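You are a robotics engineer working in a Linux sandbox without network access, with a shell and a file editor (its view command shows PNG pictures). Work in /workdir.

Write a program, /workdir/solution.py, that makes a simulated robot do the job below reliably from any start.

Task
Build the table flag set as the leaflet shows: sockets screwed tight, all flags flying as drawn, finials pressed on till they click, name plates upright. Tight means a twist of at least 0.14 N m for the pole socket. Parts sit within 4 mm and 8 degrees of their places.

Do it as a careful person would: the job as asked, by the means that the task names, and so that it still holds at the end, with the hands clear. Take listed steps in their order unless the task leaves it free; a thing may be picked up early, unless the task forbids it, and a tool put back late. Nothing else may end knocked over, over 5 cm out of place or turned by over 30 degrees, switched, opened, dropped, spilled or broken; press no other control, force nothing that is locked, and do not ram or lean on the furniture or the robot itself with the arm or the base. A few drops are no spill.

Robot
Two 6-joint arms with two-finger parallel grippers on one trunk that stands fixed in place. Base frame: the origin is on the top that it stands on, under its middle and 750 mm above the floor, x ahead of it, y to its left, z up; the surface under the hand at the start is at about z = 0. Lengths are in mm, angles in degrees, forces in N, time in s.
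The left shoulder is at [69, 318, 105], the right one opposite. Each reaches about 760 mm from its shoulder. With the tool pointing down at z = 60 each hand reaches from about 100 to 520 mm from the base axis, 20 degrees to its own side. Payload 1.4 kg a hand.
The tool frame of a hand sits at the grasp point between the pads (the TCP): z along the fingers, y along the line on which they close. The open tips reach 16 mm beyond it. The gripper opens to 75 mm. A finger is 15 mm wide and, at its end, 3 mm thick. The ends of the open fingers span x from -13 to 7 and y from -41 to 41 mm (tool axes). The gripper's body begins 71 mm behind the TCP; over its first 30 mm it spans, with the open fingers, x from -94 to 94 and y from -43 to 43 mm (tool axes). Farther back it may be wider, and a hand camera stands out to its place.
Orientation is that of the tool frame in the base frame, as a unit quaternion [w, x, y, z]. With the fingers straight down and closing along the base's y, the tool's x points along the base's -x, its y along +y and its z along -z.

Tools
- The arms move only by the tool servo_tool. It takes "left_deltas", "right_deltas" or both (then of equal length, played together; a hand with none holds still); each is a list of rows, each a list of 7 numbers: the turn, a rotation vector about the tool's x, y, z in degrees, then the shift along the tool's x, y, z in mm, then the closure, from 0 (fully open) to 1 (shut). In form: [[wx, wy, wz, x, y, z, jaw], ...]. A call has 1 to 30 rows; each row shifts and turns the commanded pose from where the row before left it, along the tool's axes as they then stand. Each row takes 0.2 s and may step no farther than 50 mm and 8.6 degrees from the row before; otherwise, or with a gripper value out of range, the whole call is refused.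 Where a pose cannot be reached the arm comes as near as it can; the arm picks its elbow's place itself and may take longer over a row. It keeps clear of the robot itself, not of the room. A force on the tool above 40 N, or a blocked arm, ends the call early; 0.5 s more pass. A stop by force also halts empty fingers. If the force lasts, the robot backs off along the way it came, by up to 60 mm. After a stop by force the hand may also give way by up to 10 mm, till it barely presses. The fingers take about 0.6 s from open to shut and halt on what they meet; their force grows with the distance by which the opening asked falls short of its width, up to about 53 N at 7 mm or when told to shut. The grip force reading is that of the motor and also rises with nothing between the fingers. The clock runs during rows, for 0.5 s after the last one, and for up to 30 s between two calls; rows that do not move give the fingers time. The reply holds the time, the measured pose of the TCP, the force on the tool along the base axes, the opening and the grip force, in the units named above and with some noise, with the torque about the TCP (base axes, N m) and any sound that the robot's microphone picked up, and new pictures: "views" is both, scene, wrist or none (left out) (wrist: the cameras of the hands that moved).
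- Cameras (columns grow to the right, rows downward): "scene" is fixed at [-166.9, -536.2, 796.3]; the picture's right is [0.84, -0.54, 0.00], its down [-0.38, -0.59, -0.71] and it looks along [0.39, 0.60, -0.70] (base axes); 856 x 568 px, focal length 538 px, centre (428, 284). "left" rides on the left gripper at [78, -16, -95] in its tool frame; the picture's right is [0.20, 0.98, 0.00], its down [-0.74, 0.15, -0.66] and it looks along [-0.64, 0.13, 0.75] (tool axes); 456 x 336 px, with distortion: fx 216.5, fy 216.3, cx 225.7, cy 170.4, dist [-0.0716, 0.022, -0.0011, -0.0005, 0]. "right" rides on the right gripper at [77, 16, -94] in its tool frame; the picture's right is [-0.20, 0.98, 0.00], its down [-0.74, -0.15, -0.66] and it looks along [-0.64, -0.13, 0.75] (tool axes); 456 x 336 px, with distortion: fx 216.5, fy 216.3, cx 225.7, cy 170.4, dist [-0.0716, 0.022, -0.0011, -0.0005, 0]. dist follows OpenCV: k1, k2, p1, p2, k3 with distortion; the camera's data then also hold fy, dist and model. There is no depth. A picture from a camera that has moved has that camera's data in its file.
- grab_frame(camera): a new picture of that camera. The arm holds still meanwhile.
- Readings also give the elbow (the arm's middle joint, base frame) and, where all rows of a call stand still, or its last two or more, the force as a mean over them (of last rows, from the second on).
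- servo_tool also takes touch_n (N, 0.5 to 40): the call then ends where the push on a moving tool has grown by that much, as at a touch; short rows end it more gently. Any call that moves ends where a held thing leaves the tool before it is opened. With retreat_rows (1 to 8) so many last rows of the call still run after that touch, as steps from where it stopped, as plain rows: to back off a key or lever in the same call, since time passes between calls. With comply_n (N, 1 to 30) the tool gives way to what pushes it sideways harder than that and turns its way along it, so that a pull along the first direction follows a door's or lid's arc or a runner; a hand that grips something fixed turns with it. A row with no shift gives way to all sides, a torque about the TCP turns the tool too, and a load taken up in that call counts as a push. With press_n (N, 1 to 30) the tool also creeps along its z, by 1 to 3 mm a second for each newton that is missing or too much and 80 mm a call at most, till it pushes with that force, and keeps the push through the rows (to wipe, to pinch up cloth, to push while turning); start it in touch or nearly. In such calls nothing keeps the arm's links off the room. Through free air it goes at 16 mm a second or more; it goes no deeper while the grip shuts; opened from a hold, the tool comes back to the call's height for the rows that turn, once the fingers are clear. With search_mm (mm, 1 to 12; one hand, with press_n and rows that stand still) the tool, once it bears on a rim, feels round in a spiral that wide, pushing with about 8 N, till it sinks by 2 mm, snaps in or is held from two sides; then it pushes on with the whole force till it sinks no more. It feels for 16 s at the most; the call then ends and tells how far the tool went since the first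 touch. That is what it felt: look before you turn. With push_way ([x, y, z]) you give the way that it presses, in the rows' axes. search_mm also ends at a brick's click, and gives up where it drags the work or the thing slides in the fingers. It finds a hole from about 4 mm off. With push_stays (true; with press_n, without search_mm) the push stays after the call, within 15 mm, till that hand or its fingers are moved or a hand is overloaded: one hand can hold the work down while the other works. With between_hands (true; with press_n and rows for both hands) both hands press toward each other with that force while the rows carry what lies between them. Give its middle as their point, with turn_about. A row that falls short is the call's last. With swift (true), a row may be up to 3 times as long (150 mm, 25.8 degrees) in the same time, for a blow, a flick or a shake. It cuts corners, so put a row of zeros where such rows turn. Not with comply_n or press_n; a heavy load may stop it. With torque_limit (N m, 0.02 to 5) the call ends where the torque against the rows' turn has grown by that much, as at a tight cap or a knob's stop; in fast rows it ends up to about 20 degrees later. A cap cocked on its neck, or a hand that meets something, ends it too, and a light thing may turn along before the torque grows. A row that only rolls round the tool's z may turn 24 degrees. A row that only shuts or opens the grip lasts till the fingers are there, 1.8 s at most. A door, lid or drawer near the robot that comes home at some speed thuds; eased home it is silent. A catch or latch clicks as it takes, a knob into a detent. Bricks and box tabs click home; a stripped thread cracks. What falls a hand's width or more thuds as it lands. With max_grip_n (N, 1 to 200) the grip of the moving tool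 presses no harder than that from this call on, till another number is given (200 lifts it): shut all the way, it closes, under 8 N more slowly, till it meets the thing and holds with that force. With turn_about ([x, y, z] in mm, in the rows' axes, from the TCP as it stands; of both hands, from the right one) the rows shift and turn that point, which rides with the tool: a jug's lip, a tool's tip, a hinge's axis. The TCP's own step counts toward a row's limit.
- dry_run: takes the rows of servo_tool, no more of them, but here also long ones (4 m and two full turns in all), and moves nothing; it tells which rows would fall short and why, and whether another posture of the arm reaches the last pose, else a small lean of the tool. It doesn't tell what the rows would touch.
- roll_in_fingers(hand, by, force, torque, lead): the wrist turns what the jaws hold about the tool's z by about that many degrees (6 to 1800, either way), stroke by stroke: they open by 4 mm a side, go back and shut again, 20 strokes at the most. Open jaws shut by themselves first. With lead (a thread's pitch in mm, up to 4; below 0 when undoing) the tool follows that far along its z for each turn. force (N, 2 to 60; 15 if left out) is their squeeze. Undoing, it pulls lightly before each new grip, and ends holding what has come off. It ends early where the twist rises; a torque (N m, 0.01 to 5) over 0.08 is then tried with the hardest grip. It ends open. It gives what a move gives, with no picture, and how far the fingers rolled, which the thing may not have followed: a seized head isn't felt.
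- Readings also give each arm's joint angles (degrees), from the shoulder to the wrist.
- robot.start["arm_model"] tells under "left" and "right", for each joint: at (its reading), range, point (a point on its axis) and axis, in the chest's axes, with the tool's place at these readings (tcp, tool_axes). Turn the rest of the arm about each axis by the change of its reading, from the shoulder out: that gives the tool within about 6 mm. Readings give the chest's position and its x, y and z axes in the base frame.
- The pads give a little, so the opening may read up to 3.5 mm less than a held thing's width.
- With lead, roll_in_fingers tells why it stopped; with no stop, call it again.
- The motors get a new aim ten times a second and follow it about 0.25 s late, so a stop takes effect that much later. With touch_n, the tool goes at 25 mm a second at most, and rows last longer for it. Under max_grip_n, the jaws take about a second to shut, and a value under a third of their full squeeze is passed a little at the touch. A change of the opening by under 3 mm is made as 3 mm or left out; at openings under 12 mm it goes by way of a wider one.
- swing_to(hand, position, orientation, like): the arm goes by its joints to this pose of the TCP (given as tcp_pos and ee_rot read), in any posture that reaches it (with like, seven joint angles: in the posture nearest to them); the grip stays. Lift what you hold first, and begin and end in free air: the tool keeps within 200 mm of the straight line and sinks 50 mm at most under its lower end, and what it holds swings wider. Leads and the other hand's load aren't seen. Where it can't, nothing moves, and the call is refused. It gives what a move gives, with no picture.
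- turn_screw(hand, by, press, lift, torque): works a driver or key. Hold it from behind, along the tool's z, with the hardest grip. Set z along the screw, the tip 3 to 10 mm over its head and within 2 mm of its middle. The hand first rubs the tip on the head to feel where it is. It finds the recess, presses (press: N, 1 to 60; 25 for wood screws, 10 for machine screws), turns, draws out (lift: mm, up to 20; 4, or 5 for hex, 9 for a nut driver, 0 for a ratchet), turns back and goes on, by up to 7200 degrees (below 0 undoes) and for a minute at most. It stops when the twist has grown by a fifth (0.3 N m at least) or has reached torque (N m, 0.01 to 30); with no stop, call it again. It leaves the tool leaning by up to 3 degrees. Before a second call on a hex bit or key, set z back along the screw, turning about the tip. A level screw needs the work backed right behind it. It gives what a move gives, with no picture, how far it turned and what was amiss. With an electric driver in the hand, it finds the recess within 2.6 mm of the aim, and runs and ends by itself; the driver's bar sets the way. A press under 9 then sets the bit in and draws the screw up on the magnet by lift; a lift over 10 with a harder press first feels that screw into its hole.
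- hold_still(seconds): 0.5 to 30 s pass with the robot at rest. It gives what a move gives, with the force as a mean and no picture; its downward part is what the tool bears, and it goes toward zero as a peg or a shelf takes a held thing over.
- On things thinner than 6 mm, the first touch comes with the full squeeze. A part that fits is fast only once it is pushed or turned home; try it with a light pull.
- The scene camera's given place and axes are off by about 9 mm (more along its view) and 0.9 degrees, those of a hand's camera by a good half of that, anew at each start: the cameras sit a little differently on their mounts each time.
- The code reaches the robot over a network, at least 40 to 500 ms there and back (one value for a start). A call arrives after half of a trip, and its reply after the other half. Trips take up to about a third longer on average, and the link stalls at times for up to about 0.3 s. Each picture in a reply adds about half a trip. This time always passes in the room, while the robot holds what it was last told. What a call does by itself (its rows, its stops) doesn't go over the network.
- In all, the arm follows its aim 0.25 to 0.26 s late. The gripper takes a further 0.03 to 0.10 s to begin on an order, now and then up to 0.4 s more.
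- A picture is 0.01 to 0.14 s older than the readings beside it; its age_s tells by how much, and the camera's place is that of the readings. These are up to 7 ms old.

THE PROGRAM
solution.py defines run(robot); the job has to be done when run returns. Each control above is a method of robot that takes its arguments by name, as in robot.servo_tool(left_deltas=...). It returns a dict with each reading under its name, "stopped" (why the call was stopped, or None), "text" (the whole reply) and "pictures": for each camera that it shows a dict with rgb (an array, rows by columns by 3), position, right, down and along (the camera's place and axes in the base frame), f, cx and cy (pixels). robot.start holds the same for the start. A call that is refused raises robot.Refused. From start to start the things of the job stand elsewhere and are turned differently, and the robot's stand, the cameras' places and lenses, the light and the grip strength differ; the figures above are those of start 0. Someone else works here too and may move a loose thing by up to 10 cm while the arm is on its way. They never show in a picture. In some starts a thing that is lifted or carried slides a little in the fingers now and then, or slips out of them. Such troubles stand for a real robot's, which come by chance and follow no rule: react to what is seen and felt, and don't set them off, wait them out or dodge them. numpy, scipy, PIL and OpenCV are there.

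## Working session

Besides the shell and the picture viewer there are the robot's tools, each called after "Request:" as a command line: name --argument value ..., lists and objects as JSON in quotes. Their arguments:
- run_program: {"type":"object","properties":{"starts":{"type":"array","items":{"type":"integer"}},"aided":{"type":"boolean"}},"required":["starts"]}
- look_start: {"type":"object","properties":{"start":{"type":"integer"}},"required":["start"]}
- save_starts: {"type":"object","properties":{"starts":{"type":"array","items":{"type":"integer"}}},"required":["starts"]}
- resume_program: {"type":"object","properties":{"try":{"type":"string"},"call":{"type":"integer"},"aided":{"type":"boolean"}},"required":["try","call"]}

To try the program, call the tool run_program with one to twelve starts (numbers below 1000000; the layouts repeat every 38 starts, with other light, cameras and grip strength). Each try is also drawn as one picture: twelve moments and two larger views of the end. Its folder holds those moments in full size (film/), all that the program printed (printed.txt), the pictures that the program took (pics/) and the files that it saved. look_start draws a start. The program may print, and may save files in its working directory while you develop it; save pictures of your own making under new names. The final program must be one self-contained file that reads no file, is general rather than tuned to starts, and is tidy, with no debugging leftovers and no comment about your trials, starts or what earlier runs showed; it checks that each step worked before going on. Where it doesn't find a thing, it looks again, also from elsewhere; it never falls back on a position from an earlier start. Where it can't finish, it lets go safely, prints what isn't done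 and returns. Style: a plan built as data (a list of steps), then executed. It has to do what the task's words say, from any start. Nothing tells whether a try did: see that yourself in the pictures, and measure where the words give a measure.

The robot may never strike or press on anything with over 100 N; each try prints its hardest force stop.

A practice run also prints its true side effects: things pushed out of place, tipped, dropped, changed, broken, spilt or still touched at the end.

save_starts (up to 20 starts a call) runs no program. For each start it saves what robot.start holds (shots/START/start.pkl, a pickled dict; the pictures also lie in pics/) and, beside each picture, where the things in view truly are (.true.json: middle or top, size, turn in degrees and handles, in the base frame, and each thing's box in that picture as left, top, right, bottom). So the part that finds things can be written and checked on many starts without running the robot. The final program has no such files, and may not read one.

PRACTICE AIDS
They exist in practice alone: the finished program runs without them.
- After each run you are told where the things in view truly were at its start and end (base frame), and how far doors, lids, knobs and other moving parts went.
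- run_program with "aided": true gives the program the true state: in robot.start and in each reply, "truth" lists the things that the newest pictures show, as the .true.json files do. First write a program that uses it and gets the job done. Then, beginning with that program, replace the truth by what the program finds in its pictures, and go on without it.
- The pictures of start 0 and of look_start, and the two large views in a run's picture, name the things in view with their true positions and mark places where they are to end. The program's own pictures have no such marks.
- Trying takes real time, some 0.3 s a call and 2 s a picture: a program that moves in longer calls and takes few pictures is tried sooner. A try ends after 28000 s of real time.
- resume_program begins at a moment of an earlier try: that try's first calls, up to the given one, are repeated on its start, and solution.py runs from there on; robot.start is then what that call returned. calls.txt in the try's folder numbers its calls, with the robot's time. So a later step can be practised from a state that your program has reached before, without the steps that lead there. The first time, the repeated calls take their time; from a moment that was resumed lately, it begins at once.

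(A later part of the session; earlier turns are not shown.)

```bash
cd /workdir && cat > t182.py <<'E'
import glob,pickle,numpy as np,itertools
ST=np.array([(-135,18),(-30,18),(75,18)])
for d in ['runs/046_start60','runs/046_start74','runs/046_start101']:
    L=pickle.load(open(d+'/log.pkl','rb'))['calls']
    base=None; out={0:[],1:[],2:[]}
    for n,k,r in L:
        T=r.get('truth') or []
        for t in T:
            if t['name']=='flag set base': base=t
        if not base: continue
        a=np.radians(base['yaw']); R=np.array([[np.cos(a),np.sin(a)],[-np.sin(a),np.cos(a)]])
        loc=lambda t:R@(np.array(t['centre'][:2])-base['centre'][:2])
        fl={'cog'.index(t['name'][0]):t for t in T if t['name'].endswith(' flag')}
        for t in T:
            if t['name']=='flag pole' and abs(t['centre'][2]-115)<1:
                j=int(np.argmin(np.hypot(*(loc(t)-ST).T))); e=loc(t)-ST[j]
                if np.hypot(*e)<6 and j in fl: out[j].append((n,int(fl[j]['centre'][2]),int(t['tilt'])))
    print(d)
    for j in out: print(' ',j,[(f'z{z}',f'tilt{t}',[x[0] for x in g][::max(1,1000)][0]) for (z,t),g in ((k,list(g)) for k,g in itertools.groupby(out[j],key=lambda x:x[1:]))])
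E
python t182.py
cat > t183.py <<'E'
import glob,re,numpy as np
for d in sorted(glob.glob('runs/055_start*')):
    last=[];cur=[]
    for l in open(d+'/printed.txt'):
        m=re.search(r'turned (-?\d+) stop (\w+) w [\d.]+ \[([^\]]*)\]',l)
        if m: cur.append((int(m[1]),m[2]=='True',round(abs(float(m[3].replace(',',' ').split()[2])),2)))
        elif l.strip().startswith('stroke') and cur: last.append(cur[-2:]);cur=[]
    last.append(cur[-2:]); print(d[5:],[[(a,c) for a,b,c in x] for x in last])
E
python t183.py
```

```text
runs/046_start60
  0 [('z9', 'tilt1', 'servo_tool'), ('z9', 'tilt0', 'servo_tool'), ('z4', 'tilt0', 'servo_tool'), ('z41', 'tilt0', 'servo_tool'), ('z231', 'tilt0', 'servo_tool'), ('z241', 'tilt0', 'servo_tool'), ('z240', 'tilt0', 'swing_to'), ('z229', 'tilt0', 'servo_tool'), ('z228', 'tilt0', 'servo_tool'), ('z227', 'tilt0', 'servo_tool'), ('z225', 'tilt0', 'servo_tool'), ('z222', 'tilt0', 'servo_tool'), ('z226', 'tilt0', 'servo_tool'), ('z210', 'tilt0', 'servo_tool'), ('z186', 'tilt0', 'servo_tool'), ('z163', 'tilt0', 'servo_tool'), ('z148', 'tilt0', 'servo_tool'), ('z146', 'tilt2', 'servo_tool'), ('z147', 'tilt1', 'servo_tool'), ('z146', 'tilt1', 'servo_tool'), ('z146', 'tilt2', 'servo_tool')]
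  1 [('z37', 'tilt1', 'servo_tool'), ('z37', 'tilt0', 'servo_tool'), ('z75', 'tilt0', 'servo_tool'), ('z239', 'tilt0', 'servo_tool'), ('z238', 'tilt0', 'swing_to'), ('z230', 'tilt0', 'servo_tool'), ('z229', 'tilt0', 'servo_tool'), ('z225', 'tilt0', 'servo_tool'), ('z223', 'tilt0', 'servo_tool'), ('z224', 'tilt0', 'servo_tool'), ('z223', 'tilt0', 'servo_tool'), ('z210', 'tilt1', 'servo_tool'), ('z186', 'tilt1', 'servo_tool'), ('z162', 'tilt1', 'servo_tool'), ('z147', 'tilt1', 'servo_tool'), ('z146', 'tilt2', 'servo_tool'), ('z146', 'tilt1', 'servo_tool'), ('z147', 'tilt1', 'servo_tool'), ('z146', 'tilt1', 'servo_tool'), ('z146', 'tilt2', 'servo_tool')]
  2 [('z4', 'tilt1', 'servo_tool'), ('z4', 'tilt0', 'servo_tool'), ('z40', 'tilt0', 'servo_tool'), ('z242', 'tilt0', 'servo_tool'), ('z232', 'tilt0', 'servo_tool'), ('z231', 'tilt0', 'servo_tool'), ('z228', 'tilt0', 'servo_tool'), ('z230', 'tilt0', 'servo_tool'), ('z213', 'tilt0', 'servo_tool'), ('z191', 'tilt0', 'servo_tool'), ('z167', 'tilt0', 'servo_tool'), ('z148', 'tilt0', 'servo_tool'), ('z146', 'tilt2', 'servo_tool'), ('z147', 'tilt2', 'servo_tool'), ('z146', 'tilt2', 'servo_tool')]
runs/046_start74
  0 [('z29', 'tilt2', 'servo_tool'), ('z29', 'tilt0', 'servo_tool'), ('z66', 'tilt0', 'servo_tool'), ('z238', 'tilt0', 'servo_tool'), ('z226', 'tilt0', 'servo_tool'), ('z225', 'tilt0', 'servo_tool'), ('z224', 'tilt0', 'servo_tool'), ('z210', 'tilt0', 'servo_tool'), ('z185', 'tilt1', 'servo_tool'), ('z162', 'tilt1', 'servo_tool'), ('z148', 'tilt0', 'servo_tool'), ('z146', 'tilt2', 'servo_tool')]
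  1 [('z29', 'tilt1', 'servo_tool'), ('z29', 'tilt0', 'servo_tool'), ('z67', 'tilt0', 'servo_tool'), ('z240', 'tilt0', 'servo_tool'), ('z230', 'tilt0', 'servo_tool'), ('z226', 'tilt0', 'servo_tool'), ('z214', 'tilt0', 'servo_tool'), ('z192', 'tilt0', 'servo_tool'), ('z169', 'tilt0', 'servo_tool'), ('z148', 'tilt0', 'servo_tool'), ('z146', 'tilt2', 'servo_tool')]
  2 [('z29', 'tilt1', 'servo_tool'), ('z29', 'tilt0', 'servo_tool'), ('z53', 'tilt0', 'servo_tool'), ('z223', 'tilt1', 'servo_tool'), ('z222', 'tilt1', 'servo_tool'), ('z224', 'tilt1', 'servo_tool'), ('z223', 'tilt1', 'servo_tool'), ('z212', 'tilt0', 'servo_tool'), ('z219', 'tilt1', 'servo_tool'), ('z224', 'tilt0', 'servo_tool'), ('z226', 'tilt2', 'servo_tool'), ('z227', 'tilt2', 'servo_tool'), ('z221', 'tilt1', 'servo_tool'), ('z226', 'tilt1', 'servo_tool'), ('z211', 'tilt0', 'servo_tool'), ('z187', 'tilt0', 'servo_tool'), ('z164', 'tilt0', 'servo_tool'), ('z148', 'tilt1', 'servo_tool'), ('z146', 'tilt2', 'servo_tool')]
runs/046_start101
  0 [('z37', 'tilt0', 'servo_tool'), ('z74', 'tilt0', 'servo_tool'), ('z75', 'tilt0', 'servo_tool'), ('z240', 'tilt0', 'servo_tool'), ('z229', 'tilt0', 'servo_tool'), ('z228', 'tilt0', 'servo_tool'), ('z225', 'tilt0', 'servo_tool'), ('z210', 'tilt1', 'servo_tool'), ('z186', 'tilt1', 'servo_tool'), ('z162', 'tilt1', 'servo_tool'), ('z148', 'tilt1', 'servo_tool'), ('z146', 'tilt2', 'servo_tool'), ('z147', 'tilt2', 'servo_tool'), ('z146', 'tilt2', 'servo_tool')]
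  1 [('z29', 'tilt0', 'servo_tool'), ('z67', 'tilt0', 'servo_tool'), ('z239', 'tilt0', 'servo_tool'), ('z227', 'tilt0', 'servo_tool'), ('z225', 'tilt0', 'servo_tool'), ('z211', 'tilt0', 'servo_tool'), ('z190', 'tilt0', 'servo_tool'), ('z165', 'tilt1', 'servo_tool'), ('z148', 'tilt0', 'servo_tool'), ('z146', 'tilt2', 'servo_tool')]
  2 [('z12', 'tilt2', 'servo_tool'), ('z12', 'tilt0', 'servo_tool'), ('z50', 'tilt0', 'servo_tool'), ('z241', 'tilt0', 'servo_tool'), ('z231', 'tilt0', 'servo_tool'), ('z230', 'tilt0', 'servo_tool'), ('z226', 'tilt0', 'servo_tool'), ('z225', 'tilt0', 'servo_tool'), ('z226', 'tilt0', 'servo_tool'), ('z213', 'tilt0', 'servo_tool'), ('z190', 'tilt0', 'servo_tool'), ('z165', 'tilt0', 'servo_tool'), ('z148', 'tilt1', 'servo_tool'), ('z146', 'tilt2', 'servo_tool')]
055_start128 [[]]
055_start129 [[]]
055_start130 [[]]
055_start131 [[]]
055_start133 [[]]
055_start134 [[]]
055_start135 [[]]
055_start137 [[]]
055_start138 [[]]
055_start139 [[]]
055_start155 [[]]
055_start165 [[]]
```

```bash
cd /workdir && ls runs/055_start128; grep -m5 -n "turned" runs/055_start128/*.txt | cut -c1-220; cat > t183.py <<'E'
import glob,re,pickle,numpy as np,itertools
for d in sorted(glob.glob('runs/055_start*')):
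    L=pickle.load(open(d+'/log.pkl','rb'))['calls']
    S=[]
    for i,(n,k,r) in enumerate(L):
        if n=='servo_tool' and 'torque_limit' in k:
            h='left' if 'left_deltas' in k else 'right'
            S.append((i,k['torque_limit'],bool(r.get('stopped')),abs(r[h+'_wrist_torque'][2])))
    groups=[[S[0]]]
    for a,b in zip(S,S[1:]):
        (groups[-1].append(b) if b[0]-a[0]<25 else groups.append([b]))
    print(d[5:],[(sum(1 for x in g if x[1]>.2 and x[2]),round(max(x[3] for x in g[-3:]),2)) for g in groups])
E
python t183.py; grep -h -iE "left the tool|not between|force on|missed|click|sticks" runs/056_start*/printed.txt | cut -c1-140
```

```text
calls.txt
ck_0063.pkl
ck_0067.pkl
ck_0076.pkl
ck_0190.pkl
ck_0304.pkl
ck_0426.pkl
ck_0469.pkl
ck_0512.pkl
ck_0553.pkl
ck_0614.pkl
ck_0648.pkl
ck_0701.pkl
ck_0734.pkl
ck_0778.pkl
ck_0834.pkl
ck_0877.pkl
ck_0964.pkl
film
film.png
log.pkl
out.txt
pics
printed.txt
solution.py
views
runs/055_start128/out.txt:40:    turned 195 stop False w 17.4 [-0.09, -0.02, 0.07] [-0.52  0.47 -1.56]
runs/055_start128/out.txt:41:    turned 195 stop False w 16.8 [0.02, 0.03, 0.1] [-0.39  0.35 -0.18]
runs/055_start128/out.txt:42:    turned 195 stop False w 16.5 [-0.08, 0.05, 0.04] [ 0.54 -0.08 -0.64]
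runs/055_start128/out.txt:44:    turned 195 stop False w 16.2 [-0.04, -0.08, 0.1] [-2.52  0.57 -0.58]
runs/055_start128/out.txt:45:    turned 195 stop False w 16.2 [0.01, -0.14, 0.14] [-2.7   0.42 -1.26]
055_start128 [(3, 0.04), (3, 0.09), (3, 0.02)]
055_start129 [(2, 0.37), (2, 0.1), (2, 0.16)]
055_start130 [(2, 0.07), (2, 0.06), (2, 0.16)]
055_start131 [(2, 0.1), (2, 0.12), (2, 0.06)]
055_start133 [(2, 0.05), (2, 0.06), (3, 0.07)]
055_start134 [(2, 0.08), (3, 0.05), (2, 0.05)]
055_start135 [(2, 0.13), (2, 0.19), (2, 0.14)]
055_start137 [(2, 0.19), (2, 0.06), (2, 0.1)]
055_start138 [(2, 0.23), (3, 0.06), (2, 0.03)]
055_start139 [(3, 0.04), (2, 0.18), (2, 0.17)]
055_start155 [(2, 0.11), (2, 0.1), (2, 0.09)]
055_start165 [(2, 0.08), (3, 0.1), (2, 0.08)]
fly the China flag: the Chinese flag is not between the fingers
stand the Germany plate in its slot: the right arm was stopped: stopped in row 1 (right hand): the force on the tool passed its limit at 40 
screw the Germany socket tight: the right arm was stopped: stopped in row 5 (right hand): the held thing left the tool; the commanded pose i
back off: the socket is not between the fingers
press on the office finial: the finial doesn't click
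screw the office socket tight: the left arm was stopped: stopped in row 12 (left hand): the held thing left the tool; the commanded pose is 
back off: the socket is not between the fingers
press on the office finial: the fingers missed the finial and shut to 18 mm
press on the office finial: the fingers missed the finial and shut to 20 mm
stand the China plate in its slot: the China plate sticks in its flag board
stand the China plate in its slot: the fingers missed the China plate and shut to 39 mm
```

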